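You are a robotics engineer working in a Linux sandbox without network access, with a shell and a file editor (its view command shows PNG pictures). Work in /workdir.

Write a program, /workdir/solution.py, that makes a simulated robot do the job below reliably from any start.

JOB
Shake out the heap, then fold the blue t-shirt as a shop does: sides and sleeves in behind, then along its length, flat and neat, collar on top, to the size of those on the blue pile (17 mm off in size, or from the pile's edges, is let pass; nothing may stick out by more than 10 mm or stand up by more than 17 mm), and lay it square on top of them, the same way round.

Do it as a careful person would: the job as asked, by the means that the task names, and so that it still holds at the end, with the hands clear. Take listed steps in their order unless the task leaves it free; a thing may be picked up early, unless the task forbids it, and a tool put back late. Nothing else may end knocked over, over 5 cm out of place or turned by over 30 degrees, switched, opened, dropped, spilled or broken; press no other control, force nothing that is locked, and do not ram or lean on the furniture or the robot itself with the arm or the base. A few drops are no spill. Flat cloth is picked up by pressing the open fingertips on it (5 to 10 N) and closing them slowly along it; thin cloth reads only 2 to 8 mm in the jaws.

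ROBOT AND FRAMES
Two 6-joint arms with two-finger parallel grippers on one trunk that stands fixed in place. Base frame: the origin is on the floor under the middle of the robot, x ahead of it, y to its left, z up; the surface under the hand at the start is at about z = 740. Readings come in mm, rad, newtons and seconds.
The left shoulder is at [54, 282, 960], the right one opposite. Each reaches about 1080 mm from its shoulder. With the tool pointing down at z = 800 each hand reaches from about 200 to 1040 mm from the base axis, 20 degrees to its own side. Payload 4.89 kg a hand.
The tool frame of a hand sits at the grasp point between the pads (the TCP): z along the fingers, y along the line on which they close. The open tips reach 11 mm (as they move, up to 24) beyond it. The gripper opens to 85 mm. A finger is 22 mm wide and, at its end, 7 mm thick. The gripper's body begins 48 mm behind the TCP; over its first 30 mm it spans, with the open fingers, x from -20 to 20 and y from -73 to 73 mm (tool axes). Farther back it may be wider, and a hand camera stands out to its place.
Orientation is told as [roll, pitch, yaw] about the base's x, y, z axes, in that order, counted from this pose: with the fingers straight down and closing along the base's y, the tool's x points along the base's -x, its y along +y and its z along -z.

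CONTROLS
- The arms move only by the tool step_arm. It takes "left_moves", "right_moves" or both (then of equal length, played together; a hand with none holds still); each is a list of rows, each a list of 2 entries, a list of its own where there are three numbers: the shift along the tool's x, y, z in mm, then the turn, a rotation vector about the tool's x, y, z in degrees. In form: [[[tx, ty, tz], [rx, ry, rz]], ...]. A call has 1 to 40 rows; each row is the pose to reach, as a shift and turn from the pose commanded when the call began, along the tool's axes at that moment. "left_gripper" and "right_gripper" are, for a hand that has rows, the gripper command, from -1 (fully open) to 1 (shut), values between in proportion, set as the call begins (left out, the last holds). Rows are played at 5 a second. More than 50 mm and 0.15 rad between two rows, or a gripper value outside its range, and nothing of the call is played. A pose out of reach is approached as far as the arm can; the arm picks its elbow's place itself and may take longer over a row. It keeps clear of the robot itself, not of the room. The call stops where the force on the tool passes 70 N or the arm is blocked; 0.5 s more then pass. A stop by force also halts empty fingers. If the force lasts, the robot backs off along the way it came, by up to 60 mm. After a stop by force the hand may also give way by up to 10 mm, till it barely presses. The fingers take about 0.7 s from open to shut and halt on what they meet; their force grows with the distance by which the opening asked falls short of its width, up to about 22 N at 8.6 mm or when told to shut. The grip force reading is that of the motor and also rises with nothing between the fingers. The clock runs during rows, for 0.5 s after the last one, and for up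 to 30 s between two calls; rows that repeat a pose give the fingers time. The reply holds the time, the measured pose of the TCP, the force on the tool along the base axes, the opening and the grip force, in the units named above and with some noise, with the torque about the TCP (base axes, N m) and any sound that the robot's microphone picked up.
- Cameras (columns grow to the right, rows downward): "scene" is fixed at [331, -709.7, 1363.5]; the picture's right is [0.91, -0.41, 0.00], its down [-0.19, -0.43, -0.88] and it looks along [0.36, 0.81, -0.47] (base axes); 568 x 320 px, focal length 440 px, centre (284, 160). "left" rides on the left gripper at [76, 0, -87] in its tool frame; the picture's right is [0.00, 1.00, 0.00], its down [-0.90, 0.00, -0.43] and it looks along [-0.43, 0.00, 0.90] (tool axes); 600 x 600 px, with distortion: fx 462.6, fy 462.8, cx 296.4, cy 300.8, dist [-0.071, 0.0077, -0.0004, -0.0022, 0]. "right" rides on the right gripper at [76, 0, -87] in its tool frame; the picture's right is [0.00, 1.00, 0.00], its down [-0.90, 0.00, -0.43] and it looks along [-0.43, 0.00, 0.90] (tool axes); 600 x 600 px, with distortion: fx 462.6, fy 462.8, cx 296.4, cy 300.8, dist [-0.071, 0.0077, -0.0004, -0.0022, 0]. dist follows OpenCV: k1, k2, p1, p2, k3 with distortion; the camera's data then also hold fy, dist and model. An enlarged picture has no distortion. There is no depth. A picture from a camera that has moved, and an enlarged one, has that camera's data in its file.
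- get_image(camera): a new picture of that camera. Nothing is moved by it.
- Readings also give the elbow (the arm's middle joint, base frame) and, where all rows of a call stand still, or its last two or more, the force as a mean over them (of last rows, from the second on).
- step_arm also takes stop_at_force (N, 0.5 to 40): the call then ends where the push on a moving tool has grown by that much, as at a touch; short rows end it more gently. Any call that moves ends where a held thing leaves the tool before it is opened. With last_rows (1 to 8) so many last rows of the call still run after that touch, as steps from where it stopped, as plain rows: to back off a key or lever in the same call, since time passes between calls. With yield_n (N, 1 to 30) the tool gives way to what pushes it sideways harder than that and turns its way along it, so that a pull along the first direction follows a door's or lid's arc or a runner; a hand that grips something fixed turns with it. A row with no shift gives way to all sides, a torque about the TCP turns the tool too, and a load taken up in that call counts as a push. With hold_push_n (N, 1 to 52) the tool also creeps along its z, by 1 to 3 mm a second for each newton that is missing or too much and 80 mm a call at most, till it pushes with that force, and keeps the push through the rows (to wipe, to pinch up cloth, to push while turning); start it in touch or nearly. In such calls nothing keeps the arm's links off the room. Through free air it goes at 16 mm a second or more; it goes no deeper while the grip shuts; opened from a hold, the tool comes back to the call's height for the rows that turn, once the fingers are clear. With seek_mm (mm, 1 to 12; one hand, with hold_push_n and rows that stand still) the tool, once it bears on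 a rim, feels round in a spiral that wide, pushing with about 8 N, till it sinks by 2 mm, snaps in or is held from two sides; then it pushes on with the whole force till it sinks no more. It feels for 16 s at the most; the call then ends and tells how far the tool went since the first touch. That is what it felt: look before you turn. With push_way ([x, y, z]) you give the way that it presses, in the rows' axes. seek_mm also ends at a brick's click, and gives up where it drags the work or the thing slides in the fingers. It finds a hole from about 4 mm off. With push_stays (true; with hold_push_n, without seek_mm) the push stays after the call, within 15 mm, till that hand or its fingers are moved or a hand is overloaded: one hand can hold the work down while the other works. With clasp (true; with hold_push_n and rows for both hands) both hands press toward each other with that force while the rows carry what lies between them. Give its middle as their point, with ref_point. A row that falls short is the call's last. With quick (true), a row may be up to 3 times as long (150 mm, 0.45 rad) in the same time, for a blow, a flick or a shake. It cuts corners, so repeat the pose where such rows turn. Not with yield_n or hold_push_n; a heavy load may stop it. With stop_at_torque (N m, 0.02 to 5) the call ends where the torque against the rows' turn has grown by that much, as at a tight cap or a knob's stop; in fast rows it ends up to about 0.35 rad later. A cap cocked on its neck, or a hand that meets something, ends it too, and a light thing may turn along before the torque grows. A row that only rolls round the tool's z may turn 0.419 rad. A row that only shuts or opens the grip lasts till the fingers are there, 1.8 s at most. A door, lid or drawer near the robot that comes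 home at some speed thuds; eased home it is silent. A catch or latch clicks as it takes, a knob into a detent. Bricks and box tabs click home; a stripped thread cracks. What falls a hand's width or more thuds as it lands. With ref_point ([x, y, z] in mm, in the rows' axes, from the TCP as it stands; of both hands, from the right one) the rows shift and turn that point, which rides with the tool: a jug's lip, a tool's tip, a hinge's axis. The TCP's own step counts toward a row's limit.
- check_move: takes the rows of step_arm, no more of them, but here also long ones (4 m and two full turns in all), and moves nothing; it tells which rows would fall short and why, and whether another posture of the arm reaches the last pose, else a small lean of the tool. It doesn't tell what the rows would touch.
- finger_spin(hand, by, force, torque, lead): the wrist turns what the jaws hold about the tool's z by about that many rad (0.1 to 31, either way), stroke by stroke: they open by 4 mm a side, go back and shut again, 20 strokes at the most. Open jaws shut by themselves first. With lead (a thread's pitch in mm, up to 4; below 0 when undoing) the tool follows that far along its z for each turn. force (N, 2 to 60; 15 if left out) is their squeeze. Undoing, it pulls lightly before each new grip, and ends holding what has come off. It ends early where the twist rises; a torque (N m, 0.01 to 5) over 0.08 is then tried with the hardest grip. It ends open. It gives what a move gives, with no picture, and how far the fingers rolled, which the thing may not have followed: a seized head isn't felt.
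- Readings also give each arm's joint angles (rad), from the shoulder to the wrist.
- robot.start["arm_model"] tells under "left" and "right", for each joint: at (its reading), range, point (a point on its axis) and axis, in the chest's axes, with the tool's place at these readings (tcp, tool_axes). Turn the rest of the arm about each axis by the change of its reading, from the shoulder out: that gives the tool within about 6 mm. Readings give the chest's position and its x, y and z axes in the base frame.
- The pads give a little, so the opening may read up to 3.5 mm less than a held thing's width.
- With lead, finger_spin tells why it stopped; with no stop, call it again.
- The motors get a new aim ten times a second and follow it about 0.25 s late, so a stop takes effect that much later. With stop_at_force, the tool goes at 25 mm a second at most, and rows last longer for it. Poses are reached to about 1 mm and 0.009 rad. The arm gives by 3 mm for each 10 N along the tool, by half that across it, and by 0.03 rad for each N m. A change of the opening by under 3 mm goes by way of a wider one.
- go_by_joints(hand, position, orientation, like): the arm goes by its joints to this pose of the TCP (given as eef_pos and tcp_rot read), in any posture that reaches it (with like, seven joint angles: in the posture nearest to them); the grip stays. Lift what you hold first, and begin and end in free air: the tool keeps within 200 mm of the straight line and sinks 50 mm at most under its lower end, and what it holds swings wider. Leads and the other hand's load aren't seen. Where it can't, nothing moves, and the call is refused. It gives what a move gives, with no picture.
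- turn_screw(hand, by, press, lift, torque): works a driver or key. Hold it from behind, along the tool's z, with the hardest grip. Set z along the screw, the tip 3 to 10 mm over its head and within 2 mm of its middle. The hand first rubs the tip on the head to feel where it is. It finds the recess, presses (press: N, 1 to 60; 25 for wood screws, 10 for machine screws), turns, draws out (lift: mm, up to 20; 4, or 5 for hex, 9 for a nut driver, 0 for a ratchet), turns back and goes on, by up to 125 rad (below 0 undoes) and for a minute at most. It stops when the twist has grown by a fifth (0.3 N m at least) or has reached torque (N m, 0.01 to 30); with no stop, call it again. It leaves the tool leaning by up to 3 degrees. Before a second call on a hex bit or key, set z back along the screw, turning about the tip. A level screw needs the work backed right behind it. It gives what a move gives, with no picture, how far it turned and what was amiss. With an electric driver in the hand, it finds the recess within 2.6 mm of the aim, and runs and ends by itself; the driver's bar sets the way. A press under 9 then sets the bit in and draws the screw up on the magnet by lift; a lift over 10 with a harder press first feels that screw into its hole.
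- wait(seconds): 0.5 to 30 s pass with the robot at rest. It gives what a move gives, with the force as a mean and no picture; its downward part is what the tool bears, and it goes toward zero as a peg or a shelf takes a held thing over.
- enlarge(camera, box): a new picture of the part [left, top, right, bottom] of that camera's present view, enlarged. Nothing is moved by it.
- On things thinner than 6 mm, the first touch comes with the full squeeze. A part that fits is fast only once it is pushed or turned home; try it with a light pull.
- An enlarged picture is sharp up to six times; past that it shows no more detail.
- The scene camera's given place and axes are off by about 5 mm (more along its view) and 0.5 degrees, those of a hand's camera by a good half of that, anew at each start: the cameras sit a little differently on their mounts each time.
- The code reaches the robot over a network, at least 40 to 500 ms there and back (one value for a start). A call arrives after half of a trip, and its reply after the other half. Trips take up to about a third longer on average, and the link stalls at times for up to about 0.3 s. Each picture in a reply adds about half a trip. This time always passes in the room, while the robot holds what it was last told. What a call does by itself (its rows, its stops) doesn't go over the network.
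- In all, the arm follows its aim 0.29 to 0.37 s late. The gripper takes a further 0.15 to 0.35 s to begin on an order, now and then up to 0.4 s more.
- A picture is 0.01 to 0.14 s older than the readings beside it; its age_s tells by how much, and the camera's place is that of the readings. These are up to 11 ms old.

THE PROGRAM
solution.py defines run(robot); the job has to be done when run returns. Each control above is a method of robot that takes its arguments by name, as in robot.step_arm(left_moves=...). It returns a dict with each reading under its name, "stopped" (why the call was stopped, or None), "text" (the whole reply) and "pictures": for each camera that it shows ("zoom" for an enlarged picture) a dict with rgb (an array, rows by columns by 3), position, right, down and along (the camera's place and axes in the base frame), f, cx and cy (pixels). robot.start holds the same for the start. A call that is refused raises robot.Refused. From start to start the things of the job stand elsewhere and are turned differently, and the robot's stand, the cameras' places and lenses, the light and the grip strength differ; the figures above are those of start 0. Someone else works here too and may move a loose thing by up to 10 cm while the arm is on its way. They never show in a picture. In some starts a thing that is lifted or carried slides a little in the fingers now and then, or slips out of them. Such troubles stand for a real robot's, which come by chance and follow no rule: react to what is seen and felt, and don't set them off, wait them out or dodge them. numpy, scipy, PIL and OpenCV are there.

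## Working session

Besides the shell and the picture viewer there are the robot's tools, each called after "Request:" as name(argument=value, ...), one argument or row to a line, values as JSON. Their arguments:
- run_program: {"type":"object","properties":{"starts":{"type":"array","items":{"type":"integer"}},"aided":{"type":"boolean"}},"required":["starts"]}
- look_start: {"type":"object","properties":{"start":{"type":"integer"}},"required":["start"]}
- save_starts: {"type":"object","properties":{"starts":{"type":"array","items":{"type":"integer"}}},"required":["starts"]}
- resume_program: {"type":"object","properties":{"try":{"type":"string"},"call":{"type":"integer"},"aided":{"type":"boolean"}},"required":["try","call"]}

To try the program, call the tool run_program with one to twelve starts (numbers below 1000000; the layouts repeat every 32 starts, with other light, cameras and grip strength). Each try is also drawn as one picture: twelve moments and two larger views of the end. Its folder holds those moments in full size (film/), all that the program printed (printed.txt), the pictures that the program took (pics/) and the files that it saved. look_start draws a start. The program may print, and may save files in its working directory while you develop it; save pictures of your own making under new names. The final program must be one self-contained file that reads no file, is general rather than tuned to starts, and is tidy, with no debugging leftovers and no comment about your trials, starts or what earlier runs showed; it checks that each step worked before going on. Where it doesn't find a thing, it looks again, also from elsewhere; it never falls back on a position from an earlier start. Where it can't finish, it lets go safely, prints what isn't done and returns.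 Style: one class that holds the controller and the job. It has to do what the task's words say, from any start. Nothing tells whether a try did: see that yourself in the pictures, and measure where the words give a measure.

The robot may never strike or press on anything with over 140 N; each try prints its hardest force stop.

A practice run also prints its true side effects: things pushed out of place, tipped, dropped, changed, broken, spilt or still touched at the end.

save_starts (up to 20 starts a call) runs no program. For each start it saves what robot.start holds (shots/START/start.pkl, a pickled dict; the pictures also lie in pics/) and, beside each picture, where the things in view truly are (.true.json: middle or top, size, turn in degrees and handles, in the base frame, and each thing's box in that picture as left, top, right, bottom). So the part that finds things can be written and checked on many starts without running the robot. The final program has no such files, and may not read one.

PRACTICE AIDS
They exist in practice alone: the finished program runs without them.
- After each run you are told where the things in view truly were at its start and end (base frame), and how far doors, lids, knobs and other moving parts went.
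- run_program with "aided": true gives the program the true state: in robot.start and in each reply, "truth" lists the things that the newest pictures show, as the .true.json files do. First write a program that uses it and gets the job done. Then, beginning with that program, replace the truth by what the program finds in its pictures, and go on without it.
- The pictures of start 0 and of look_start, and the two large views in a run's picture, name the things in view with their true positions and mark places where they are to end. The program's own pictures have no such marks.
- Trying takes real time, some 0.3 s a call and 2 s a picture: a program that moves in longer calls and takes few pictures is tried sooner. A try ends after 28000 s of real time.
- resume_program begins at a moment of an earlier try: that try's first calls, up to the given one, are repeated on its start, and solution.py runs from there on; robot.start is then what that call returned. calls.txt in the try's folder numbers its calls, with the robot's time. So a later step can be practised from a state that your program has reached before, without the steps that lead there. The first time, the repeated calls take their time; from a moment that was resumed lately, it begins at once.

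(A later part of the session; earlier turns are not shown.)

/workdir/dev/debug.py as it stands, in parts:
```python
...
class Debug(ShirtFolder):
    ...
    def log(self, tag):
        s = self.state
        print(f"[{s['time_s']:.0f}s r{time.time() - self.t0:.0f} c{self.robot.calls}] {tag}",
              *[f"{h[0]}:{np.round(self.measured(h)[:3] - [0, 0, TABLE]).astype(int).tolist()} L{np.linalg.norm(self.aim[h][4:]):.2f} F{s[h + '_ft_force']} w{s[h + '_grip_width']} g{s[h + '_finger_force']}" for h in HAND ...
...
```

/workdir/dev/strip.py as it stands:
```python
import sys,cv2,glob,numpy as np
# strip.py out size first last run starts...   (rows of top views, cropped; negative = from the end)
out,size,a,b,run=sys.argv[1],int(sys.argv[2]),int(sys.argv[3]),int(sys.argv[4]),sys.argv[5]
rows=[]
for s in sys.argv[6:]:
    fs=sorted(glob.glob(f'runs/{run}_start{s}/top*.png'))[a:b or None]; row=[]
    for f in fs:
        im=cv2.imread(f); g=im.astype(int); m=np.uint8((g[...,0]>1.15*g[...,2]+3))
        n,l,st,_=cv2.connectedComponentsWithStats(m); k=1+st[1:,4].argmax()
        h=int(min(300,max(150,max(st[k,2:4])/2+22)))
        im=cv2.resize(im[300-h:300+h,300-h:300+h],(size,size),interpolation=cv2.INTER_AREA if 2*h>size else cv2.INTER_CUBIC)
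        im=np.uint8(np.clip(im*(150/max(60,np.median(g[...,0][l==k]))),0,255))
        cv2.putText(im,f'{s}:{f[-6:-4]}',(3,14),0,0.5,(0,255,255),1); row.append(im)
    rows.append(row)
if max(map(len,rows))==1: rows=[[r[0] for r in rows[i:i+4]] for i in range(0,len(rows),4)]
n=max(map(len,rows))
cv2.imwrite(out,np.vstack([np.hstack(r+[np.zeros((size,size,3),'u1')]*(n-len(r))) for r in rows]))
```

View /workdir/view/m.png

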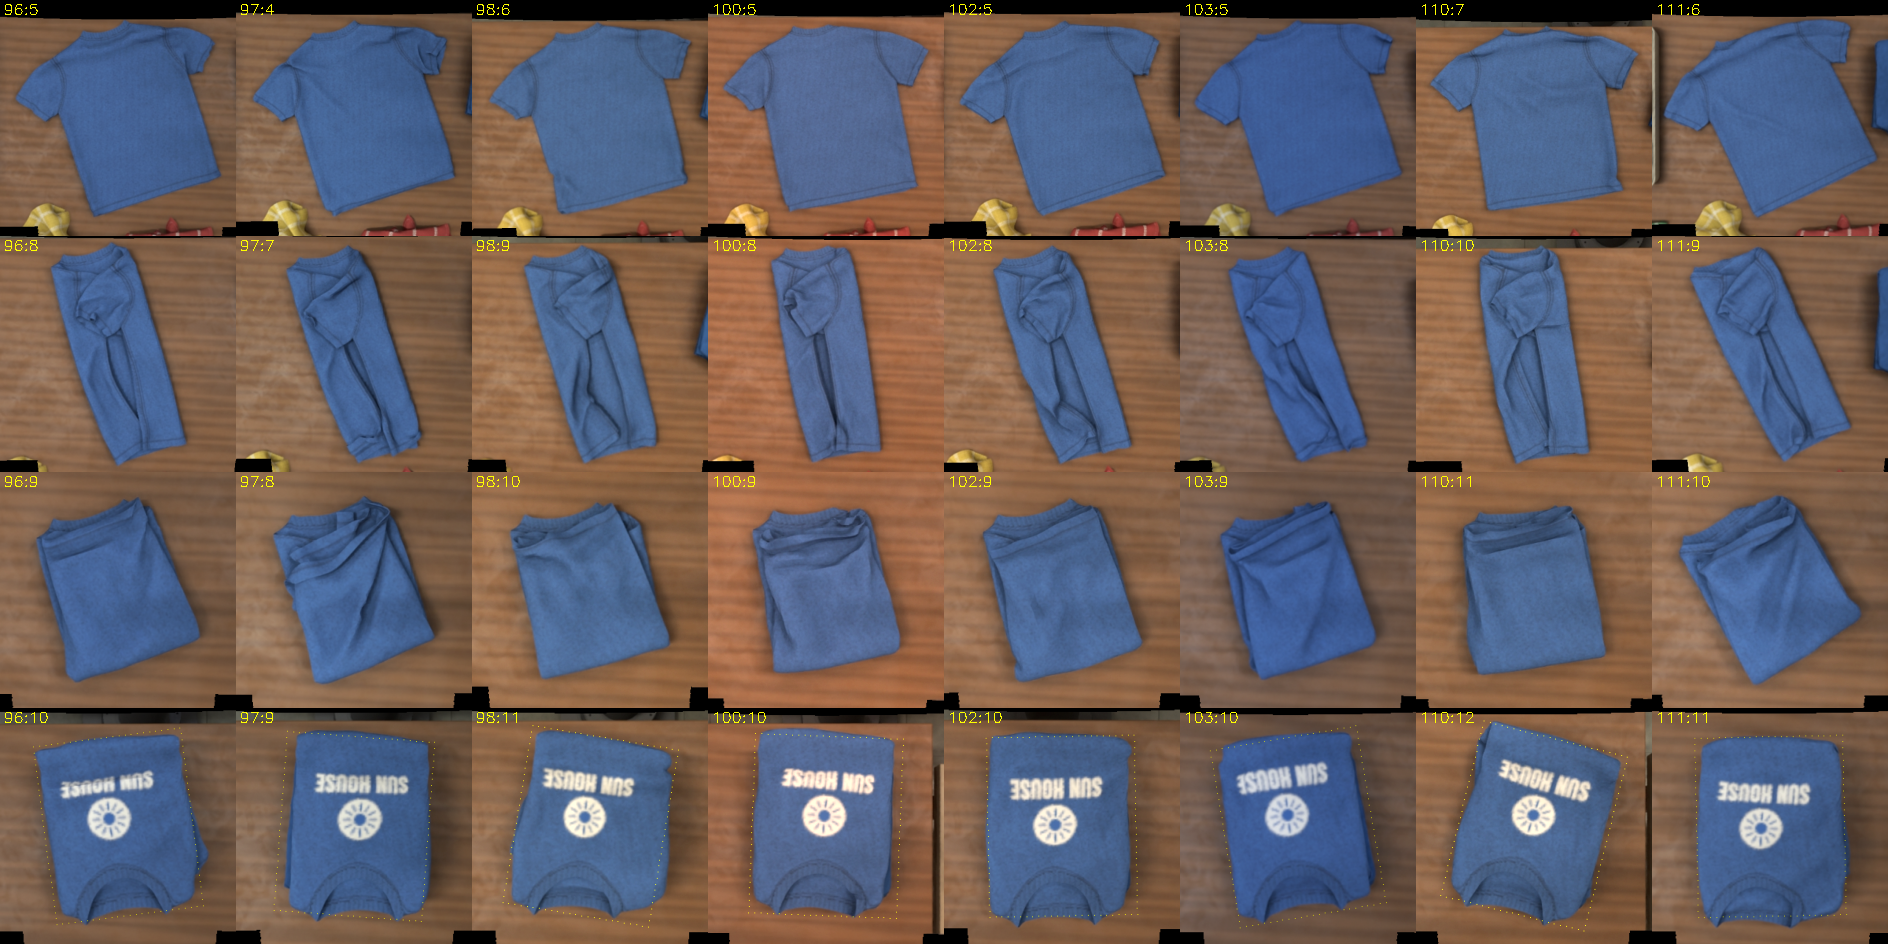

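```bash
cd /workdir; for f in runs/02[45]_start*/log.txt; do n=$(echo $f | sed 's/runs.//; s/_start/:/; s/.log.txt//'); a=$(grep -m1 "RESULT left" $f | sed 's/ *RESULT //; s/ near.*//'); b=$(grep -m1 "RESULT true" $f | sed -E 's/.*true top ([0-9.]+) .* own (.*) pile est.*/\1 \2/'); c=$(grep -m1 "RESULT print" $f| sed 's/ *RESULT //'); [ -n "$a" ] && echo "$n $a | $b | $c"; done; cat dev/t_fold.py | head -50
```

```text
024:11 left [91, 91, 97, 103, 109, 109, 89] right [-92, -92, -90, -92, -94, -91, -89] | 35.0 [[79, 84], [56, -41], [11, 48], [22, -53]] neck [106, 4] | print [12.34  0.14] 1.22
024:12 left [92, 94, 97, 99, 99, 99, 87] right [-90, -92, -93, -95, -94, -94, -88] | 40.0 [[74, 37], [81, -32], [17, 57], [5, -36]] neck [95, 15] | print [-1.2  -1.97] 1.36
024:40 left [90, 95, 96, 96, 97, 96, 93] right [-89, -86, -87, -89, -91, -91, -86] | 34.0 [[106, 44], [80, -25], [21, 59], [13, -38]] neck [108, 8] | print [13.7   8.56] -0.31
024:69 left [90, 89, 92, 97, 100, 106, 87] right [-95, -98, -98, -98, -97, -93, -92] | 33.0 [[89, 56], [86, -30], [11, 52], [17, -42]] neck [103, 3] | print [ 3.26 -4.85] 1.01
024:70 left [90, 87, 89, 96, 95, 84, 79] right [-96, -103, -108, -113, -114, -114, -114] | 33.0 [[42, 55], [37, -71], [38, 35], [30, -44]] neck [116, -21] | print [ 17.22 -17.7 ] -5.2
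024:77 left [93, 94, 95, 97, 98, 99, 95] right [-92, -92, -94, -96, -98, -99, -99] | 34.0 [[92, 62], [80, -26], [22, 53], [28, -34]] neck [100, -3] | print [  1.91 -10.22] -0.08
024:79 left [95, 96, 94, 94, 94, 93, 90] right [-91, -92, -94, -98, -98, -98, -96] | 36.0 [[86, 38], [77, -35], [5, 55], [18, -39]] neck [101, -5] | print [ 0.34 -2.92] -1.56
025:100 left [82, 82, 83, 84, 84, 85, 80] right [-89, -88, -91, -92, -90, -90, -87] | 40.0 [[65, 25], [30, -46], [15, 54], [13, -59]] neck [107, -7] | print [ 8.24 -5.91] -3.22
025:101 left [86, 88, 90, 92, 93, 93, 89] right [-88, -84, -85, -87, -87, -83, -81] | 39.0 [[73, 39], [66, -23], [-3, 38], [4, -51]] neck [90, 5] | print [ 4.85 -4.59] -0.52
025:102 left [89, 86, 84, 85, 86, 85, 80] right [-90, -92, -94, -97, -96, -95, -93] | 39.0 [[59, 36], [36, -28], [33, 49], [17, -46]] neck [121, -9] | print [ 19.11 -10.84] -0.35
025:103 left [85, 85, 86, 86, 86, 88, 82] right [-87, -88, -90, -91, -92, -94, -94] | 41.0 [[96, 61], [50, 2], [23, 48], [9, -55]] neck [101, -14] | print [  4.4 -14.5] -2.69
025:105 left [89, 93, 95, 95, 96, 96, 91] right [-90, -82, -83, -84, -85, -84, -82] | 44.0 [[73, 37], [25, -48], [1, 72], [6, -50]] neck [102, 19] | print [6.36 4.55] 3.34
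025:106 left [82, 84, 84, 88, 91, 91, 81] right [-87, -88, -91, -93, -96, -96, -97] | 35.0 [[85, 43], [80, -37], [17, 49], [33, -28]] neck [114, -20] | print [ 18.05 -13.31] -3.53
025:110 left [88, 88, 88, 88, 88, 90, 82] right [-95, -94, -88, -91, -92, -90, -86] | 36.0 [[82, 37], [57, -34], [11, 58], [8, -55]] neck [111, -7] | print [ 7.85 -6.84] -2.41
025:111 left [89, 91, 91, 97, 100, 99, 90] right [-86, -89, -91, -93, -94, -92, -90] | 37.0 [[72, 70], [51, -46], [24, 63], [49, -30]] neck [125, -21] | print [ 23.08 -15.66] -4.18
025:96 left [91, 91, 94, 100, 107, 108, 86] right [-93, -91, -91, -90, -89, -88, -87] | 36.0 [[75, 72], [55, -4], [17, 61], [8, -34]] neck [107, -4] | print [  9.97 -12.58] -0.92
025:97 left [88, 90, 94, 98, 100, 100, 97] right [-81, -82, -83, -84, -84, -83, -80] | 36.0 [[77, 57], [22, -43], [38, 74], [33, -48]] neck [109, 12] | print [11.76  4.59] 1.94
025:98 left [88, 92, 97, 103, 105, 107, 92] right [-87, -85, -88, -93, -96, -91, -86] | 34.0 [[73, 59], [47, -25], [35, 51], [40, -22]] neck [108, -3] | print [ 11.13 -10.74] 1.79
import re,sys,glob,numpy as np,ast
for d in sorted(sum([glob.glob(f'runs/{r}_start*') for r in sys.argv[1:]],[])):
    L=open(d+'/log.txt').read().split('\n')
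    for i,l in enumerate(L):
        if 'first side' not in l: continue
        j=max(k for k in range(i) if 'sleeves [' in L[k])
        t=[x for x in L[:j] if 'truth top' in x][-1]
        own=np.array(ast.literal_eval(re.search(r'own (\[\[.*\]\])',t).group(1)))[:,:2]; neck=np.array(ast.literal_eval(t.split('neck ')[1]))[:2]
        o=own[:2].mean(0); a=(neck-o)/np.linalg.norm(neck-o); M=np.array([a,[-a[1],a[0]]]).T
        reach=re.findall(r'\[([^\]]*)\]',L[j])[1]
        ev=[]
        for x in L[j:]:
            if 'widths' in x or 'step' in x: break
            m=re.search(r'\] (pinched|over) l:(\[[^\]]*\]).*? w([\d.]+).*r:(\[[^\]]*\]).*? w([\d.]+)',x)
            if m:
                for p,w in((m.group(2),m.group(3)),(m.group(4),m.group(5))):
                    p=np.array(ast.literal_eval(p))
                    if p[2]<60: ev.append((m.group(1)[0],((p[:2]-o)@M).round().astype(int).tolist(),w))
        prof=[x for x in L[i:i+22] if 'profile' in x]
        f=lambda x,k:[int(float(v)) for v in re.findall(r'\[([^\]]*)\]',x)[k].split()]
        cu=[e for e in ev if e[1][0]>150]; co=[e for e in ev if e[1][0]<150]
        print(d[5:],'reach',reach,'| cuff',[(e[1]) for e in cu],[e[2] for e in cu if e[0]=='p'],'| res',f(prof[0],0)[7:9], f(prof[1],1)[7:9] if len(prof)>1 else '', '| corner',[e[1][1] for e in co],'res',f(prof[0],0)[:2],(f(prof[1],0)[:2],f(prof[1],1)[:2]) if len(prof)>1 else '')
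```

```bash
cd /workdir; cat dev/t_drag.py; python3 dev/t_drag.py 024 025 | cut -c1-260
```

```text
import re,glob,ast,sys,numpy as np
for run in sys.argv[1:]:
  for f in sorted(glob.glob(f'runs/{run}_start*/log.txt')):
    L=open(f).read().split('\n'); seq=[]; last=None; on=False; ev=''
    for l in L:
        m=re.match(r'\s+truth top .* own (\[.*\]\]) neck (\[.*\])',l)
        if m:
            last=(np.array(ast.literal_eval(m.group(1)))[:,:2],np.array(ast.literal_eval(m.group(2)))[:2])
            if on: seq.append((last,ev)); ev=''
        t=l.strip()
        if t.startswith('sleeves ['): seq=[(last,'')]; on=True; ev=''
        if '] pinched' in t:
            w=[x for x in re.findall(r' w([\d.]+) ',t) if float(x)<20]; ev+=('a' if 'anew' in t else 'p')+'/'.join(w)+' '
        if t.startswith('widths'): break
    else: continue
    (o,n),_=seq[0]; mid=o[:2].mean(0); ax=(n-mid)/np.linalg.norm(n-mid); M=np.array([ax,[-ax[1],ax[0]]]).T
    g=lambda p:tuple(np.round((p-mid)@M).astype(int).tolist())
    print(f[5:-8].replace('_start',':'),' | '.join(f"{e}{g(o[1])}{g(o[0])} n{g(n)[1]}".replace(', ',',') for (o,n),e in seq))
024:11 (2,161)(-2,-161) n0 | p2.3 (6,13)(-14,-150) n1 | p2.7 (11,13)(-14,-150) n0 | p2.4/3.2 (9,19)(-5,0) n-5
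024:12 (0,151)(0,-151) n0 | p2.3 (8,5)(-8,-143) n0 | p2.4 (12,2)(-8,-143) n1 | p1.7/1.9 (7,-8)(-5,-11) n-1
024:40 (0,157)(0,-157) n0 | p1.9 (12,9)(-10,-147) n1 | (12,9)(-10,-147) n1 | p2.5 (16,7)(-10,-147) n-1 | p3.4/2.7 (12,0)(0,22) n-5
024:69 (0,153)(0,-153) n0 | p2.0 (6,5)(-9,-146) n2 | (6,5)(-9,-146) n2 | p2.1 (7,7)(-9,-146) n4 | p2.0/2.1 (6,5)(-6,-11) n-9
024:70 (-2,153)(2,-153) n0 | p2.2 (-5,21)(-3,-145) n1 | p3.1 (-1,21)(-3,-145) n1 | p3.4/2.2 (-5,30)(-3,2) n-8
024:71 (7,155)(-7,-155) n0 | p2.4 (7,5)(-4,-151) n2 | p2.3 (16,3)(-4,-151) n1 | p2.6/2.0 (11,8)(-5,-15) n-8
024:77 (-4,156)(4,-156) n0 | p2.4 (8,-10)(-7,-150) n3 | p2.7 (14,-12)(-7,-150) n2 | p2.3/2.4 (10,-13)(-5,-26) n-6
024:79 (3,155)(-3,-155) n0 | p2.0 (1,11)(-15,-144) n2 | p2.5 (9,7)(-15,-144) n1 | p2.4/2.3 (6,4)(-6,-5) n-4
025:100 (6,155)(-6,-155) n0 | p1.6 (3,26)(-13,-148) n0 | p2.7 (4,25)(-13,-148) n3 | p3.3/3.3 a2.2/2.5 (6,31)(3,14) n-8
025:101 (6,147)(-6,-147) n0 | p2.1 (9,10)(-10,-143) n1 | p3.0 (10,10)(-10,-143) n0 | p2.4/4.1 (5,22)(-4,1) n-7
025:102 (3,150)(-3,-150) n0 | p0.0 p2.6 (6,12)(-24,-124) n4 | p2.1 (23,-5)(-24,-124) n1 | p2.2/3.5 a2.2/3.1 (19,-11)(-19,-14) n-3
025:103 (4,155)(-4,-155) n0 | p0.0 p3.0 (15,-8)(-24,-121) n2 | p2.5 (20,-22)(-24,-121) n1 | p2.5/3.4 (18,-31)(-17,-35) n-9
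025:105 (2,147)(-2,-147) n0 | p2.4 (6,8)(-12,-135) n1 | p2.7 (10,8)(-12,-135) n1 | p3.8/2.4 (4,7)(-8,-11) n-3
025:106 (3,156)(-3,-156) n0 | p2.5 (9,2)(-10,-149) n0 | p3.6 (11,-4)(-10,-149) n-1 | p2.2/3.4 (8,-13)(-8,-16) n-7
025:109 (4,158)(-4,-158) n0 | p1.9 (10,7)(-11,-149) n0 | p2.5 (15,3)(-11,-149) n2 | p2.4/3.6 (14,14)(-1,12) n-4
025:110 (4,158)(-4,-158) n0 | p2.4 (5,-7)(-13,-153) n1 | p2.8 (11,-6)(-13,-153) n1 | p2.4/2.6 (9,-6)(-9,-14) n-8
025:111 (5,156)(-5,-156) n0 | p1.9 (2,-5)(-11,-151) n1 | p3.5 a2.9 (5,-5)(-11,-151) n-1 | p1.9/3.6 a1.9/2.6 (4,14)(0,-8) n-5
025:96 (2,157)(-2,-157) n0 | p2.0 (11,2)(-10,-147) n1 | p2.2 (14,-1)(-10,-147) n-2 | p2.0/3.6 a2.0/2.9 (13,-9)(3,5) n-2
025:97 (5,148)(-5,-148) n0 | p0.1 p3.0 (7,7)(-24,-116) n0 | p2.5 (14,2)(-24,-116) n-1 | p2.2/4.0 a2.2/3.2 (12,2)(-18,-11) n-5
025:98 (3,151)(-3,-151) n0 | p4.0 a3.3 (14,-11)(-11,-142) n0 | p4.2 a2.9 (21,-23)(-11,-142) n-2 | p1.9/2.3 (18,-35)(-13,-53) n-11
```

```bash
cd /workdir; cat > dev/t_flap.py <<'E'
import re,glob,ast,sys,numpy as np
for run in sys.argv[1:]:
  for f in sorted(glob.glob(f'runs/{run}_start*/log.txt')):
    L=open(f).read().split('\n'); last=None; out=[]
    for l in L:
        m=re.match(r'\s+truth top ([\d.]+) .* c (\[.*\]) own (\[.*\]\]) neck (\[.*\])',l)
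        if m: last=(np.array(ast.literal_eval(m.group(3)),float),np.array(ast.literal_eval(m.group(4)))[:2],np.array(ast.literal_eval(m.group(2)))[:2],float(m.group(1)))
        t=l.strip()
        if t.startswith('widths'): out=[last]
        if t.startswith('packet') and out: out.append(last)
        if 'RESULT misfit' in t: out.append(last); break
    if len(out)<3: continue
    o,n,c,_=out[0]; mid=o[:2,:2].mean(0); ax=(n-mid)/np.linalg.norm(n-mid); M=np.array([ax,[-ax[1],ax[0]]]).T
    s=f[5:-8].replace('_start',':')
    for k,(o,n,c,top) in enumerate(out[:2]):
        s+=f" | top {top:.0f} "+str([(*np.round((p[:2]-n)@M).astype(int).tolist(),int(p[2]-740) if len(p)>2 else 0) for p in o]).replace(', ',',')
    o=out[2][0]; s+=f" | pile top {out[2][3]-41:.0f} gap {np.linalg.norm(o[0,:2]-o[1,:2]):.0f} z {[int(p[2]-781) for p in o if len(p)>2]}"
    print(s)
E
python3 dev/t_flap.py 024 025
```

```text
024:11 | top 26 [(-417,-9,11),(-404,9,21),(-101,-49,9),(-96,47,25)] | top 39 [(14,-56,4),(-23,2,3),(-94,-57,8),(-82,42,15)] | pile top 35 gap 127 z [5, 10, 19, 20]
024:12 | top 32 [(-412,-2,10),(-400,2,6),(-104,-45,15),(-100,52,12)] | top 37 [(10,-8,2),(-1,6,9),(-102,-47,12),(-99,51,11)] | pile top 40 gap 69 z [7, 5, 20, 14]
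024:40 | top 36 [(-416,11,22),(-404,-11,6),(-106,-40,18),(-115,55,13)] | top 40 [(4,21,5),(-6,1,11),(-106,-39,16),(-109,57,11)] | pile top 34 gap 74 z [7, 9, 15, 16]
024:69 | top 38 [(-418,-8,16),(-407,8,15),(-99,-61,16),(-99,30,23)] | top 40 [(10,-14,5),(-17,41,6),(-98,-60,14),(-90,33,18)] | pile top 33 gap 87 z [7, 18, 18, 9]
024:70 | top 38 [(-400,-14,19),(-405,14,20),(-105,-45,16),(-115,50,16)] | top 62 [(-68,-47,11),(-63,57,9),(-101,-48,15),(-104,45,17)] | pile top 33 gap 126 z [14, 17, 22, 19]
024:77 | top 28 [(-419,-6,10),(-403,6,14),(-104,-54,16),(-88,42,19)] | top 49 [(21,-22,2),(-18,-5,4),(-93,-68,8),(-80,32,11)] | pile top 34 gap 88 z [6, 11, 18, 15]
024:79 | top 30 [(-417,-5,18),(-405,5,17),(-108,-52,10),(-94,41,14)] | top 45 [(18,-15,2),(-5,10,4),(-106,-54,7),(-88,39,11)] | pile top 36 gap 74 z [17, 10, 16, 10]
025:100 | top 32 [(-412,-9,17),(-410,9,14),(-102,-56,13),(-95,56,16)] | top 47 [(-33,-9,9),(-32,32,11),(-100,-61,10),(-94,52,12)] | pile top 40 gap 80 z [2, 2, 24, 25]
025:101 | top 30 [(-410,-11,9),(-402,11,16),(-105,-36,18),(-99,58,17)] | top 49 [(-4,-17,5),(-1,29,4),(-104,-36,16),(-97,59,11)] | pile top 39 gap 63 z [6, 11, 20, 25]
025:102 | top 40 [(-429,-1,15),(-391,1,14),(-112,-60,9),(-100,48,26)] | top 44 [(-22,-18,7),(-83,55,10),(-112,-57,7),(-94,54,21)] | pile top 39 gap 68 z [7, 3, 20, 13]
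025:103 | top 34 [(-423,-1,22),(-388,1,9),(-107,-46,15),(-87,73,21)] | top 43 [(2,-29,7),(-37,-17,12),(-107,-45,12),(-84,74,16)] | pile top 41 gap 75 z [12, 11, 20, 7]
025:105 | top 37 [(-418,-9,14),(-406,9,17),(-105,-54,15),(-102,65,18)] | top 55 [(-11,-3,5),(-66,63,13),(-106,-54,14),(-99,63,9)] | pile top 44 gap 97 z [7, 14, 18, 27]
025:106 | top 40 [(-419,-1,18),(-404,1,9),(-110,-60,12),(-93,22,22)] | top 42 [(-11,-16,4),(-28,30,14),(-107,-61,8),(-83,20,17)] | pile top 35 gap 80 z [11, 5, 24, 15]
025:110 | top 36 [(-414,-4,12),(-397,4,10),(-105,-57,15),(-90,56,13)] | top 41 [(-15,-4,4),(-26,2,10),(-107,-57,13),(-93,57,11)] | pile top 36 gap 75 z [7, 11, 16, 25]
025:111 | top 34 [(-408,-11,16),(-405,11,15),(-109,-80,12),(-90,31,17)] | top 40 [(-28,-28,27),(-49,-13,15),(-102,-92,8),(-93,20,11)] | pile top 37 gap 118 z [3, 5, 27, 12]
025:96 | top 33 [(-411,7,17),(-401,-7,5),(-108,-48,20),(-107,50,14)] | top 41 [(-16,-6,4),(-35,-11,20),(-105,-53,16),(-104,45,11)] | pile top 36 gap 79 z [4, 17, 16, 20]
025:97 | top 40 [(-423,-6,19),(-393,6,12),(-94,-61,15),(-95,78,20)] | top 44 [(-5,-12,12),(-100,83,15),(-91,-64,12),(-96,76,14)] | pile top 36 gap 113 z [7, 6, 24, 6]
025:98 | top 45 [(-419,-8,17),(-387,8,12),(-109,-38,12),(-91,35,18)] | top 44 [(-15,-23,3),(-42,26,10),(-108,-32,12),(-82,40,10)] | pile top 34 gap 88 z [21, 17, 12, 11]
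```

```bash
cd /workdir; cat > dev/t_hemzoom.py <<'E'
import re,cv2,numpy as np,sys
rows=[]
for rs in sys.argv[1:]:
    run,s=rs.split(':')
    L=open(f'runs/{run}_start{s}/log.txt').read().split('\n'); sel=[]
    for l in L:
        m=re.match(r'\s+view (\d+)',l)
        if m: last=int(m.group(1)); sel.append(last)
        if l.strip().startswith('sleeves ['): sel=[last]; info=l
        if l.strip().startswith('widths'): break
    print(rs,info.strip())
    row=[]
    for k in (sel[0],sel[1],sel[-1]):
        im=cv2.imread(f'runs/{run}_start{s}/top{k:02d}.png'); im=im[370:580,130:560]
        im=np.uint8(np.clip(im*(150/np.percentile(im[...,0],75)),0,255)); im=cv2.resize(im,None,fx=1.3,fy=1.3,interpolation=cv2.INTER_CUBIC)
        cv2.putText(im,f'{s}:{k}',(3,14),0,0.5,(0,255,255),1); row.append(im)
    rows.append(np.hstack(row))
cv2.imwrite('view/m.png',np.vstack(rows))
E
python3 dev/t_hemzoom.py 025:97 025:105 024:70 024:71
```

```text
025:97 sleeves [6052 5959] [242.73 237.05] hem [-3. -1.  1.  2.  2.  2.  2.  2.  1.  0.  1.] sides -2.86 2.24 yoke [380. 395. 411. 413. 423. 407. 388.]
025:105 sleeves [4903 4828] [229.47 229.89] hem [-1.  3.  1.  2.  2.  2.  1.  2.  3.  4.  0.] sides -7.16 -1.79 yoke [380. 394. 409. 412. 423. 403. 388.]
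024:70 sleeves [6543 6815] [244.23 246.87] hem [ 6.  1. -0. -1. -0. -0. -1. -0. -0.  1.  7.] sides -3.11 1.97 yoke [379. 392. 405. 415. 420. 400. 386.]
024:71 sleeves [8059 7174] [257.46 249.46] hem [ 2.  3.  1. -1. -2. -2. -2. -2. -1.  2.  3.] sides -3.25 2.82 yoke [385. 398. 412. 418. 426. 406. 390.]
```

View /workdir/view/m.png

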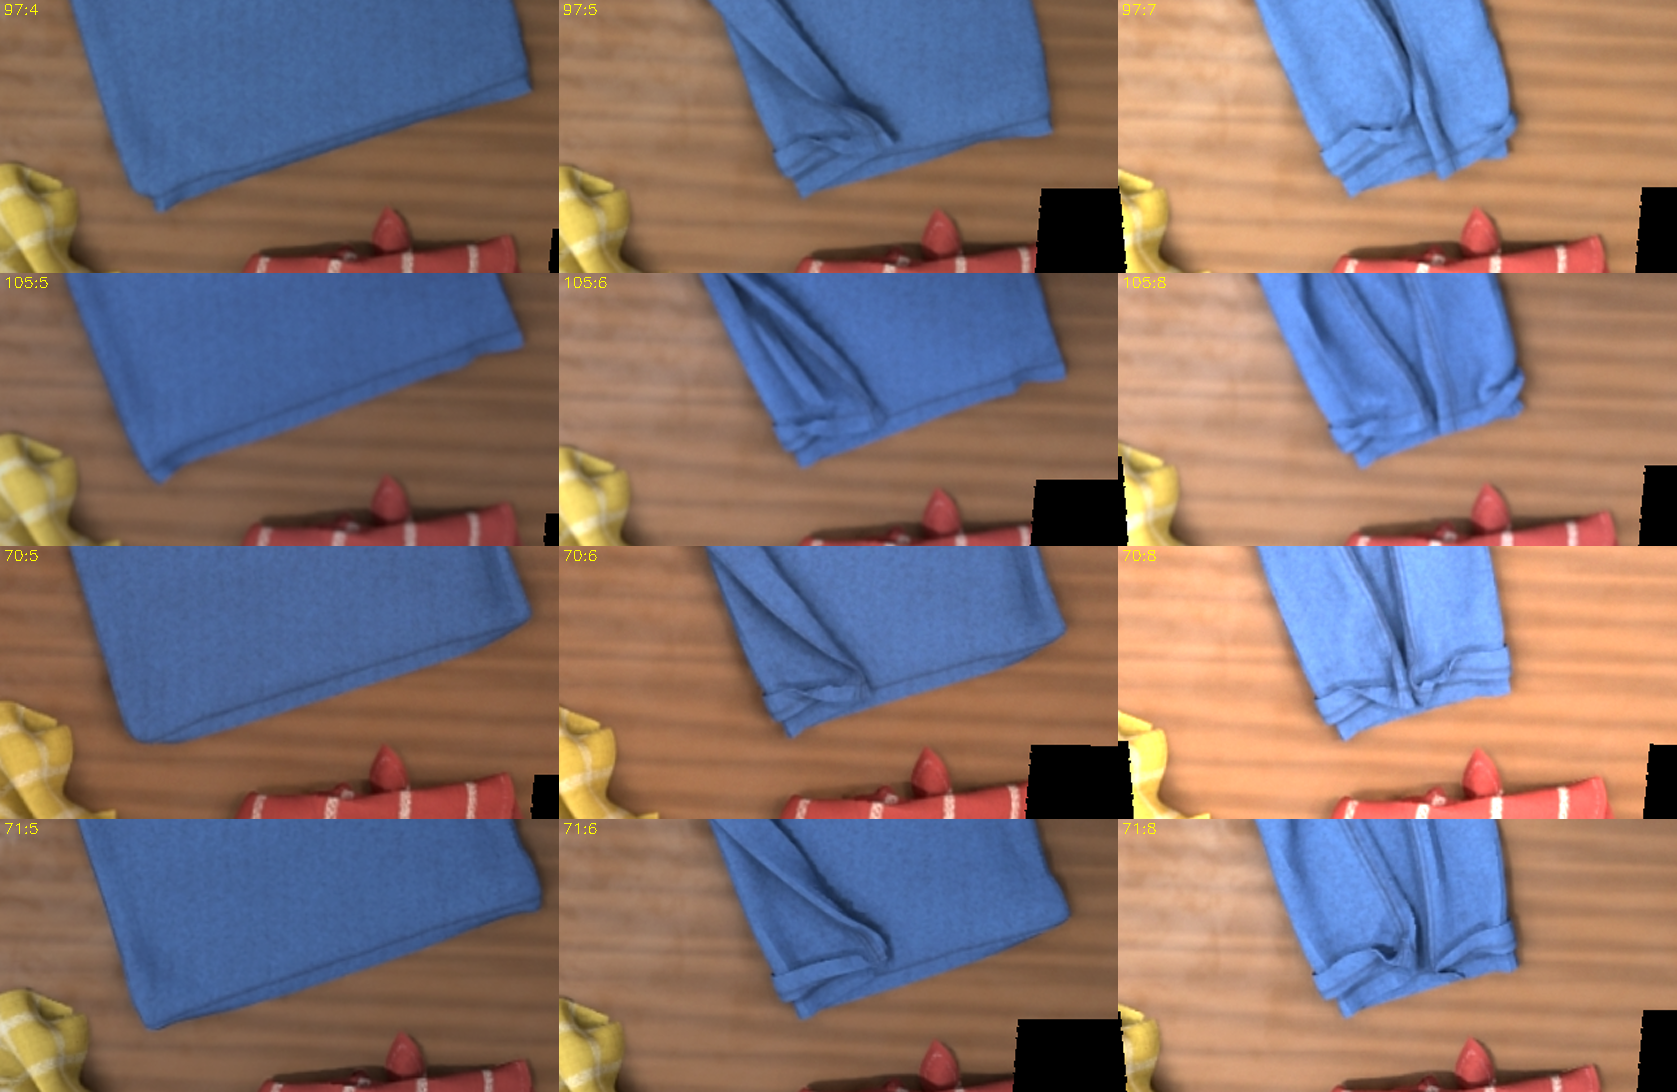

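```bash
cd /workdir; python3 dev/strip.py view/m.png 300 -6 0 025 96 97 100 102 109; for s in 96 97 100 102; do echo == $s; awk '/step again/{p=1} p' runs/025_start$s/log.txt | grep -E "fit|yoke|shoulders|step|cuffs" | cut -c1-130 | sed -E 's/ l:\[.*//' | tr '\n' ';' | sed -E 's/  +/ /g' | cut -c1-1100; echo; done
```

```text
== 96
[336s r3221 c147] step again; fit 0.48 0.7; yoke 1.0 [423.72 3.87] -1.21; shoulders [ 346.72 105. 383.47 -115. ];[377s r3492 c163] step shoulders; fit 0.35 0.69; yoke 1.0 [423.68 2.42] -9.63; shoulders [ 348.54 115. 377.07 -145. ];[413s r3699 c178] step shoulders; fit 0.97 0.96; yoke 1.0 [422.13 4.96] 0.31; sleeves [ 0 6395] [147.46 240.42] hem [ 1. 1. 1. -1. -0. 1. 2. 4. 5. 3. 4.] sides -8.66 0.62 yoke [386. 403. 420. 41; shoulders [ 366.12 115. 378.67 -145. ];[459s r4057 c195] step shoulders; fit 1.0 0.99; yoke 0.89 [423.73 6.92] -2.01; sleeves [ 0 5790] [151.84 235.13] hem [-2. 1. -0. 0. 1. 1. 1. 3. 3. 0. -0.] sides -9.01 -2.81 yoke [381. 399. 419. 4;[498s r4243 c210] step hem;

== 97
[284s r2707 c134] step again; fit 0.15 0.66; yoke 0.97 [410.96 -3.68] 1.76; shoulders [ 360.79 105. 365.08 -145. ];[325s r3057 c151] step shoulders; fit 0.38 0.76; yoke 0.82 [ 3.7055e+02 -1.2000e-01] 12.48; shoulders [ 392. 145. 381.05 -145. ];[360s r3312 c166] step shoulders; fit 0.22 0.84; yoke 0.7 None None;[407s r3653 c186] step tips; fit 0.27 0.74;[451s r3954 c207] step tips; fit 0.34 0.64;[486s r4181 c225] step tips;

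== 100
[317s r3051 c148] step again; fit 0.15 0.67; yoke 0.97 [411.4 4.57] -4.34; shoulders [ 357.67 115. 371.89 -125. ];[360s r3348 c168] step shoulders; fit 0.15 0.57;[407s r3812 c188] step tips; fit 0.15 0.71;[450s r4146 c208] step tips; fit 0.15 0.74;[496s r4412 c229] step tips;

== 102
[312s r3281 c154] step again; fit 0.15 0.69; yoke 0.92 [410.04 3.98] -2.75; shoulders [ 372.72 105. 369.23 -125. ];[349s r3527 c172] step shoulders; fit 0.52 0.69; yoke 0.87 [432.49 3.84] -7.72; shoulders [ 345.8 115. 382.05 -145. ];[384s r3728 c188] step shoulders; fit 0.63 0.66; yoke 0.89 [431.44 2.75] -7.08; shoulders [ 356.04 115. 381.1 -145. ];[415s r3934 c203] step shoulders; fit 0.56 0.61; yoke 0.87 [436.71 13.63] -7.75;[461s r4265 c224] step tips; fit 0.15 0.86; yoke 0.7 None None;[498s r4462 c243] step tips;
```

View /workdir/view/m.png

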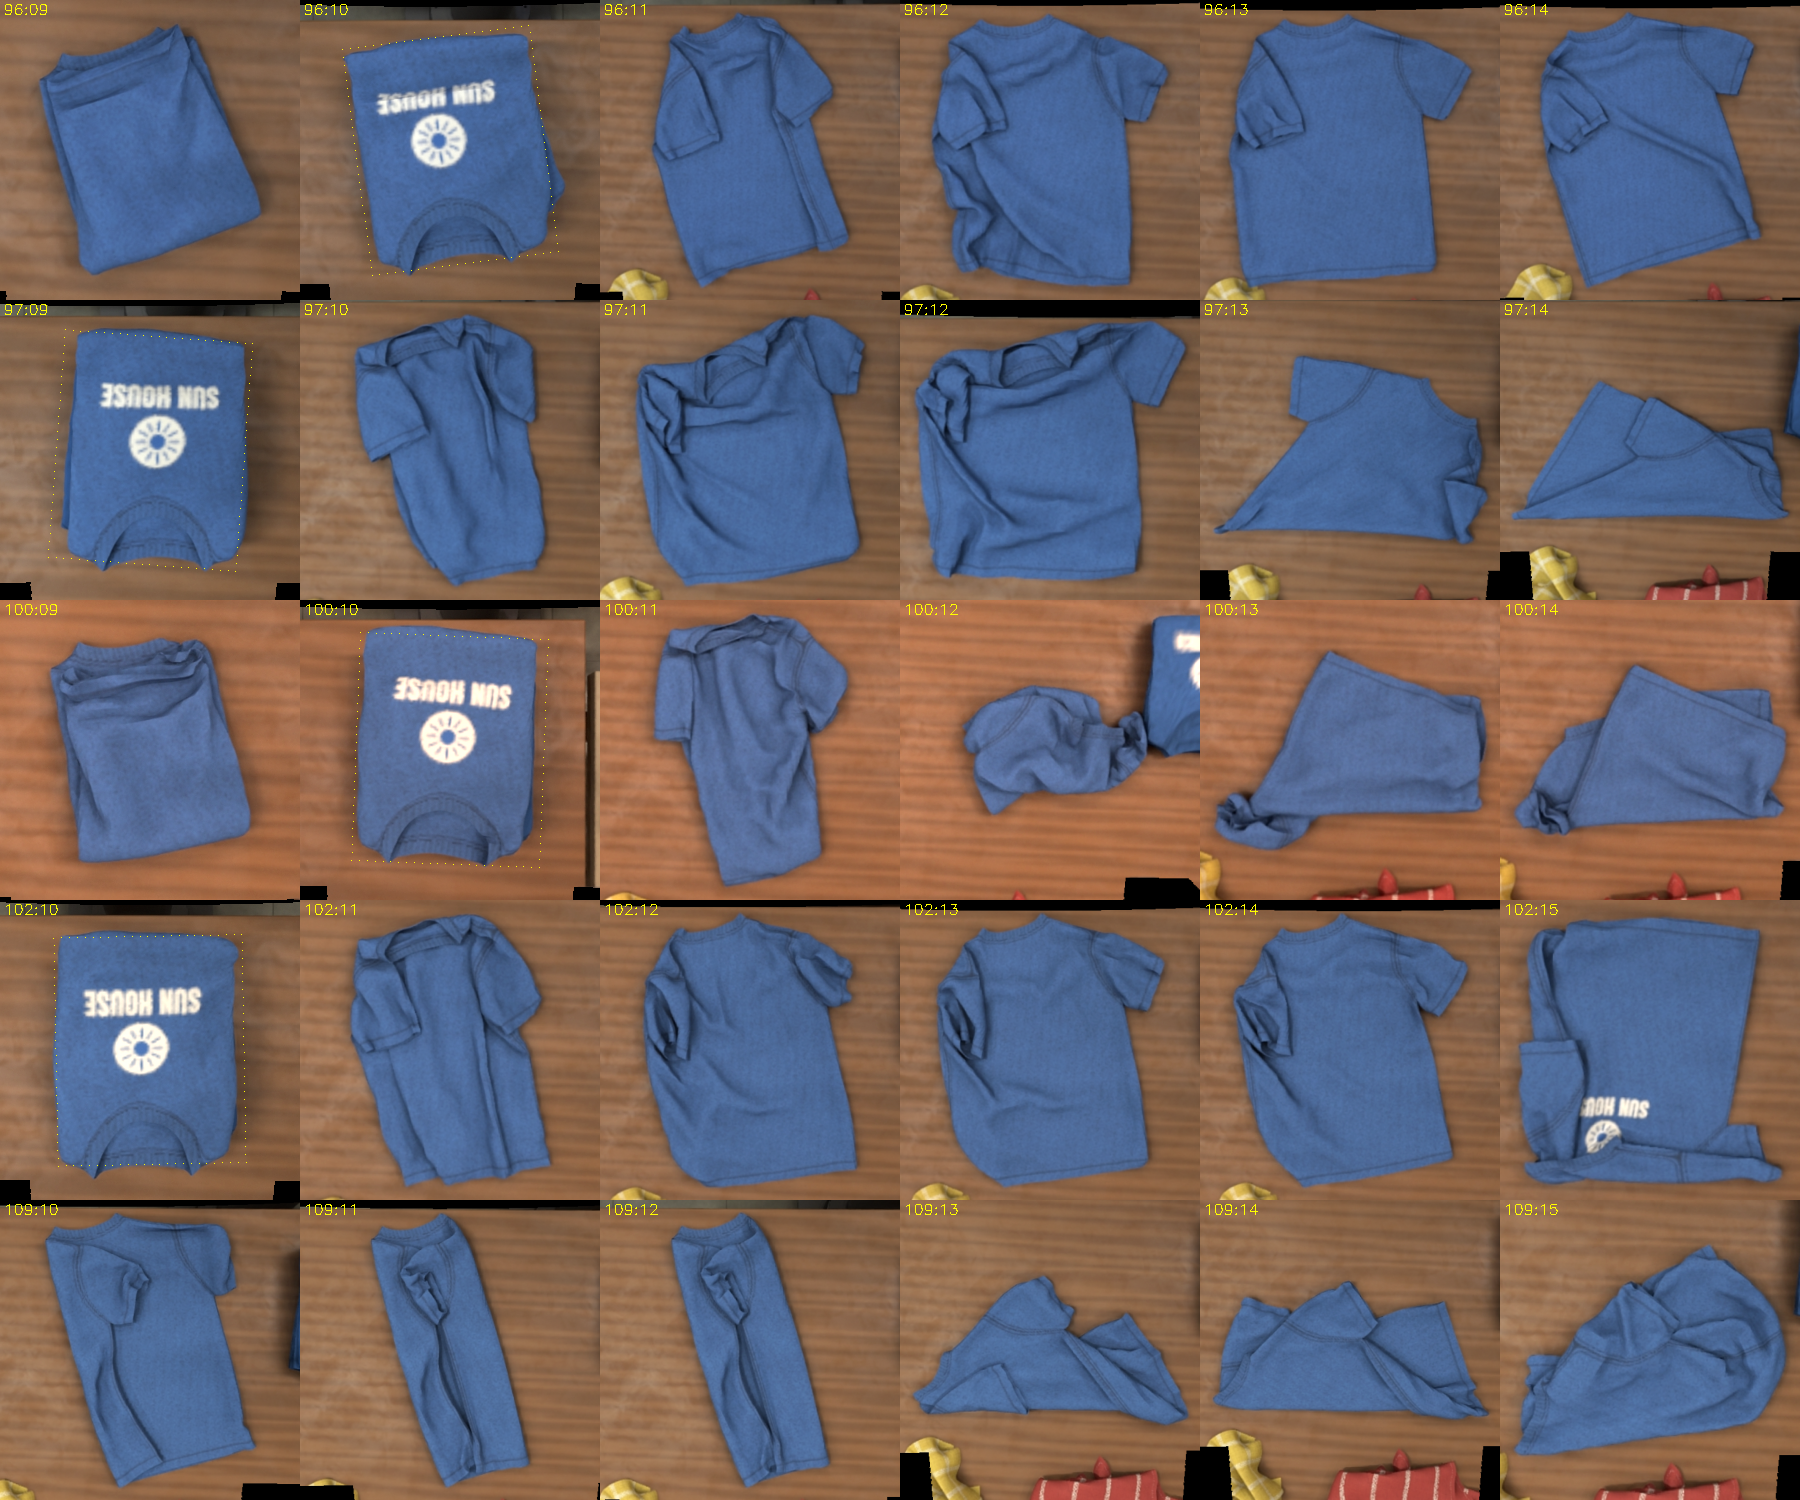

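```bash
cd /workdir; cat > dev/t_sh.py <<'E'
import re,glob,sys
for run in sys.argv[1:]:
  for f in sorted(glob.glob(f'runs/{run}_start*/log.txt')):
    s=f[5:-8].replace('_start',':')
    for l in open(f):
        t=l.strip()
        n=[float(x) for x in re.findall(r'-?\d+\.?\d*(?:e[-+]\d+)?',t)]
        if t.startswith('fit'): s+=f" |{n[0]:.1f},{n[1]:.1f}"
        if t.startswith('shoulders ['): s+=f" S({n[1]:.0f},{-n[3]:.0f})"
        if t.startswith('cuffs ['): s+=f" C({n[1]:.0f},{n[3]:.0f})"
        if t.startswith('sleeves ['): s+=f" a{n[0]/1000:.1f},{n[1]/1000:.1f} r{n[2]:.0f},{n[3]:.0f} e{max(abs(x) for x in n[4:15]):.0f},{max(abs(n[15]),abs(n[16])):.0f}"
        if '] step hem' in t: s+=' H'
        if '] step tips' in t: s+=' T'
        if 'first side' in t: break
    print(s)
E
python3 dev/t_sh.py 025 024; diff <(sed -n '/def open_sleeves/,/def lies_ready/p' dev/main_v5.py) <(sed -n '/def open_sleeves/,/def lies_ready/p' dev/main.py)
```

```text
025:100 |0.0,0.0 T |0.3,1.0 H |0.6,0.8 C(188,226) |0.8,1.0 S(145,145) |0.9,1.0 a6.3,6.5 r248,244 e5,10
025:101 |0.0,0.0 T |0.4,1.0 H |0.9,1.0 C(171,214) |0.6,1.0 S(145,115) |0.9,1.0 a6.5,0.1 r247,170 e11,14 S(145,115) |0.9,1.0 a7.2,0.2 r253,175 e3,7 S(145,115) |1.0,1.0 a6.9,0.6 r251,180 e4,6 C(180,251) |0.4,1.0 S(145,145) |0.5,1.0 H |1.0,1.0 C(180,196) |0.4,1.0 S(145,145) |1.0,1.0 a4.1,5.2 r221,236 e6,4
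025:102 |0.0,0.0 T |0.3,1.0 H |0.9,1.0 C(208,220) |1.0,1.0 S(145,145) |1.0,1.0 a7.0,6.2 r252,241 e3,5
025:103 |0.0,0.0 T |0.4,1.0 H |1.0,0.9 C(214,215) |1.0,1.0 S(145,145) |1.0,1.0 a7.9,6.6 r253,241 e3,4
025:105 |0.0,0.0 T |0.3,1.0 H |0.8,1.0 C(182,190) |0.8,1.0 S(145,115) |1.0,1.0 a4.9,4.8 r229,230 e4,7
025:106 |0.0,0.0 T |0.4,1.0 H |0.6,0.9 C(194,195) |0.4,1.0 S(145,145) |0.7,1.0 S(145,145) |0.4,1.0 S(145,145) |0.6,1.0 H |0.9,1.0 C(189,190) |0.3,0.9 S(145,145) |1.0,1.0 a5.2,5.1 r229,218 e1,2
025:109 |0.0,0.0 T |0.3,1.0 H |0.6,1.0 C(214,187) |0.4,1.0 S(145,145) |1.0,1.0 a7.2,3.8 r252,201 e2,8 C(201,252) |0.5,1.0 S(145,145) |1.0,1.0 a6.9,4.3 r250,207 e1,9
025:110 |0.0,0.0 T |0.3,1.0 H |0.8,1.0 C(192,171) |0.9,1.0 S(135,115) |0.5,1.0 C(246,206) |0.5,1.0 S(145,145) |1.0,1.0 a7.0,6.6 r250,245 e6,9
025:111 |0.0,0.0 T |0.4,0.8 H |0.9,1.0 C(203,192) |0.9,1.0 S(145,145) |1.0,1.0 a7.4,6.4 r252,239 e5,15 S(145,145) |0.8,1.0 a7.4,5.7 r252,236 e5,3
025:96 |0.0,0.0 T |0.3,1.0 H |1.0,0.9 C(208,190) |0.6,1.0 S(145,145) |1.0,1.0 a7.1,5.9 r248,241 e2,3
025:97 |0.0,0.0 T |0.3,1.0 H |1.0,1.0 C(223,227) S(135,145) |1.0,1.0 a6.1,6.0 r243,237 e3,3
025:98 |0.0,0.0 T |0.1,0.6 T |0.3,0.8 H |0.7,0.9 C(174,206) |0.5,0.9 S(145,145) |1.0,0.9 a6.4,6.5 r250,245 e6,13
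024:10 |0.0,0.0 T |0.4,1.0 H |0.7,0.9 C(176,204) |0.4,0.9 H |0.9,1.0 C(190,199) |0.5,1.0 S(145,145) |1.0,1.0 C(195,223) |0.4,1.0 H |1.0,1.0 C(200,213) |0.4,1.0 S(145,145)
024:11 |0.0,0.0 T |0.4,1.0 H |0.8,1.0 C(212,196) |0.5,1.0 S(145,145) |1.0,1.0 a5.4,6.6 r231,248 e2,2
024:12 |0.0,0.0 T |0.3,1.0 H |0.9,1.0 C(199,206) |0.7,1.0 S(145,145) |0.9,1.0 C(222,245) |0.4,1.0 S(145,145) |1.0,1.0 a6.4,6.5 r247,245 e1,5
024:40 |0.0,0.0 T |0.4,1.0 H |0.8,1.0 C(212,202) |0.4,1.0 S(145,145) |0.6,1.0 S(145,145) |0.5,1.0 H |1.0,1.0 C(191,231) |0.5,1.0 S(145,145) |1.0,1.0 a7.2,6.1 r249,237 e2,2
024:66 |0.0,0.0 T |0.3,1.0 H |0.9,1.0 C(194,176) |0.3,1.0 H |1.0,1.0 C(195,203) |0.4,1.0 H |0.8,1.0 C(207,204) |0.5,1.0 T |0.3,1.0 S(145,145) |0.5,1.0 H
024:69 |0.0,0.0 T |0.3,1.0 H |0.7,1.0 C(200,192) |0.4,1.0 S(135,145) |0.8,0.9 C(239,224) |0.5,0.9 S(145,145) |1.0,1.0 C(213,245) |1.0,1.0 a6.6,6.9 r252,249 e1,6
024:70 |0.0,0.0 T |0.3,1.0 H |0.8,1.0 C(200,217) |0.8,1.0 S(145,115) |0.8,1.0 a6.5,6.8 r244,247 e7,3
024:71 |0.0,0.0 T |0.5,1.0 H |0.8,0.9 C(203,225) |0.8,1.0 S(145,145) |1.0,1.0 a8.1,7.2 r257,249 e3,3
024:73 |0.0,0.0 T |0.3,1.0 H |0.9,1.0 C(200,200) |0.4,1.0 H |0.9,1.0 C(208,195) |0.4,1.0 H |0.7,1.0 C(186,208) |0.4,1.0 T |0.3,1.0 H
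024:77 |0.0,0.0 T |0.3,1.0 H |0.8,0.8 C(191,184) |0.4,0.9 S(145,145) |1.0,1.0 a7.2,6.7 r248,250 e2,4
024:78 |0.0,0.0 T |0.3,1.0 H |1.0,1.0 C(177,200) |0.4,1.0 H |1.0,1.0 C(186,196) |0.4,1.0 H |1.0,1.0 C(188,201) |0.4,1.0 S(145,145) |1.0,1.0 C(228,235) |0.4,1.0 S(145,145)
024:79 |0.0,0.0 T |0.4,1.0 H |0.8,1.0 C(202,201) |0.6,1.0 S(145,145) |1.0,1.0 a7.4,5.5 r251,237 e1,6
12c12
<             ends = [to_table(frame, (u + np.clip(312 - u, -25, 35), side * max(v - 8, 238 * (v > 172))))
---
>             ends = [to_table(frame, (u + np.clip(312 - u, -25, 35), side * max(v - 10, 230 * (v > 172))))
16c16
<                 self.carry([self.eased({h: pose(end, 22, targets[h][3]) for h, end in zip(HANDS, ends)})], stop_at_force=3)
---
>                 self.carry([self.eased({h: pose(end, 22, targets[h][3]) for h, end in zip(HANDS, ends)})], stop_at_force=2.5)
```

```bash
cd /workdir; cp dev/main.py dev/main_v6.py; head -12 dev/patch5.py; cat dev/t_len.py | head -60
```

```text
s=open('dev/main.py').read()
def rep(a,b):
    global s
    assert s.count(a)==1,(s.count(a),a)
    s=s.replace(a,b)
def between(a,b,new):
    global s
    i=s.index(a); j=s.index(b,i); s=s[:i]+new+s[j:]
rep("FOLD_LINE, STRIP_WIDTH = np.array([84.0, 95.0]), np.array([166.0, 181.0])","FOLD_LINE, STRIP_WIDTH = np.array([82.0, 91.0]), np.array([163.0, 180.0])")
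rep("LOGO_TO_MIDDLE = 22.0","LOGO_TO_MIDDLE, PRINT_TILT = (21.0, -2.0), 0.016")
rep("""            axis = across * np.sign(across @ (logo - words.mean(0)))
            frame = (logo + LOGO_TO_MIDDLE * axis, axis)
import sys,glob,re,cv2,numpy as np,pickle,ast
src=open('dev/main.py').read(); exec(src)
class J(ShirtFolder):
    brush=0
    def note(s,*a): print('   ',*a)
    def log(s,t): print(t,{h:np.round(s.aim[h],2).tolist() for h in HANDS})
    def heard(s,x): pass
sys.path.insert(0,'dev')
from mock import Mock
def load(d,k):
    L=open(d+'/log.txt').read()
    o=np.array(ast.literal_eval(re.search(rf'view {k} c \d+ origin (\[.*\])',L).group(1)))
    im=cv2.imread(d+f'/top{k:02d}.png')[...,::-1]
    view=np.zeros(MAP_SHAPE+(3,),'u1'); c=cells(o)
    view[c[0]:c[0]+600,c[1]:c[1]+600]=im
    return view
for st,kf,ks in ((71,5,8),(77,5,8),(11,5,8)):
    d=f'runs/024_start{st}'; flat=load(d,kf); view=load(d,ks)
    j=J(Mock(lambda n:(np.roll(view,80,0),view*0))); j.room=np.full(MAP_SHAPE,50,'f4'); j.pile=(vec(400,100),vec(1,0))
    state,fr=j.recognise(outlines(j.is_blue(flat),40000)[0]); ol=outlines(j.is_blue(view),40000)[0]
    fr=j.centred(ol,fr,375)[0]
    j.still_there=lambda *a:True
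    print(j.fold_length(view,ol,fr), {h:np.round(j.aim[h],2).tolist() for h in HANDS})
for st,ks in ((73,(4,6,8)),(78,(4,6,8)),(66,(4,6,8)),(10,(4,6,8)),(69,(4,6,9)),(40,(4,9)),(12,(4,6)),(71,(4,5))):
    for k in ks:
        view=load(f'runs/024_start{st}',k); ol=outlines(j.is_blue(view),40000)[0]; j.note=lambda *a:None
        state,fr=j.recognise(ol); y=j.find_yoke(ol,fr)
        y2=y or (to_table(fr,(min(to_frame(fr,ol)[:,0].max()-LENGTH,0),0)),fr[1])
        print(st,k,state,y and to_frame(fr,to_table(y,(LENGTH,0))).round(),np.round([j.shoulder(ol,y2,s) for s in (1,-1)]).tolist())
```

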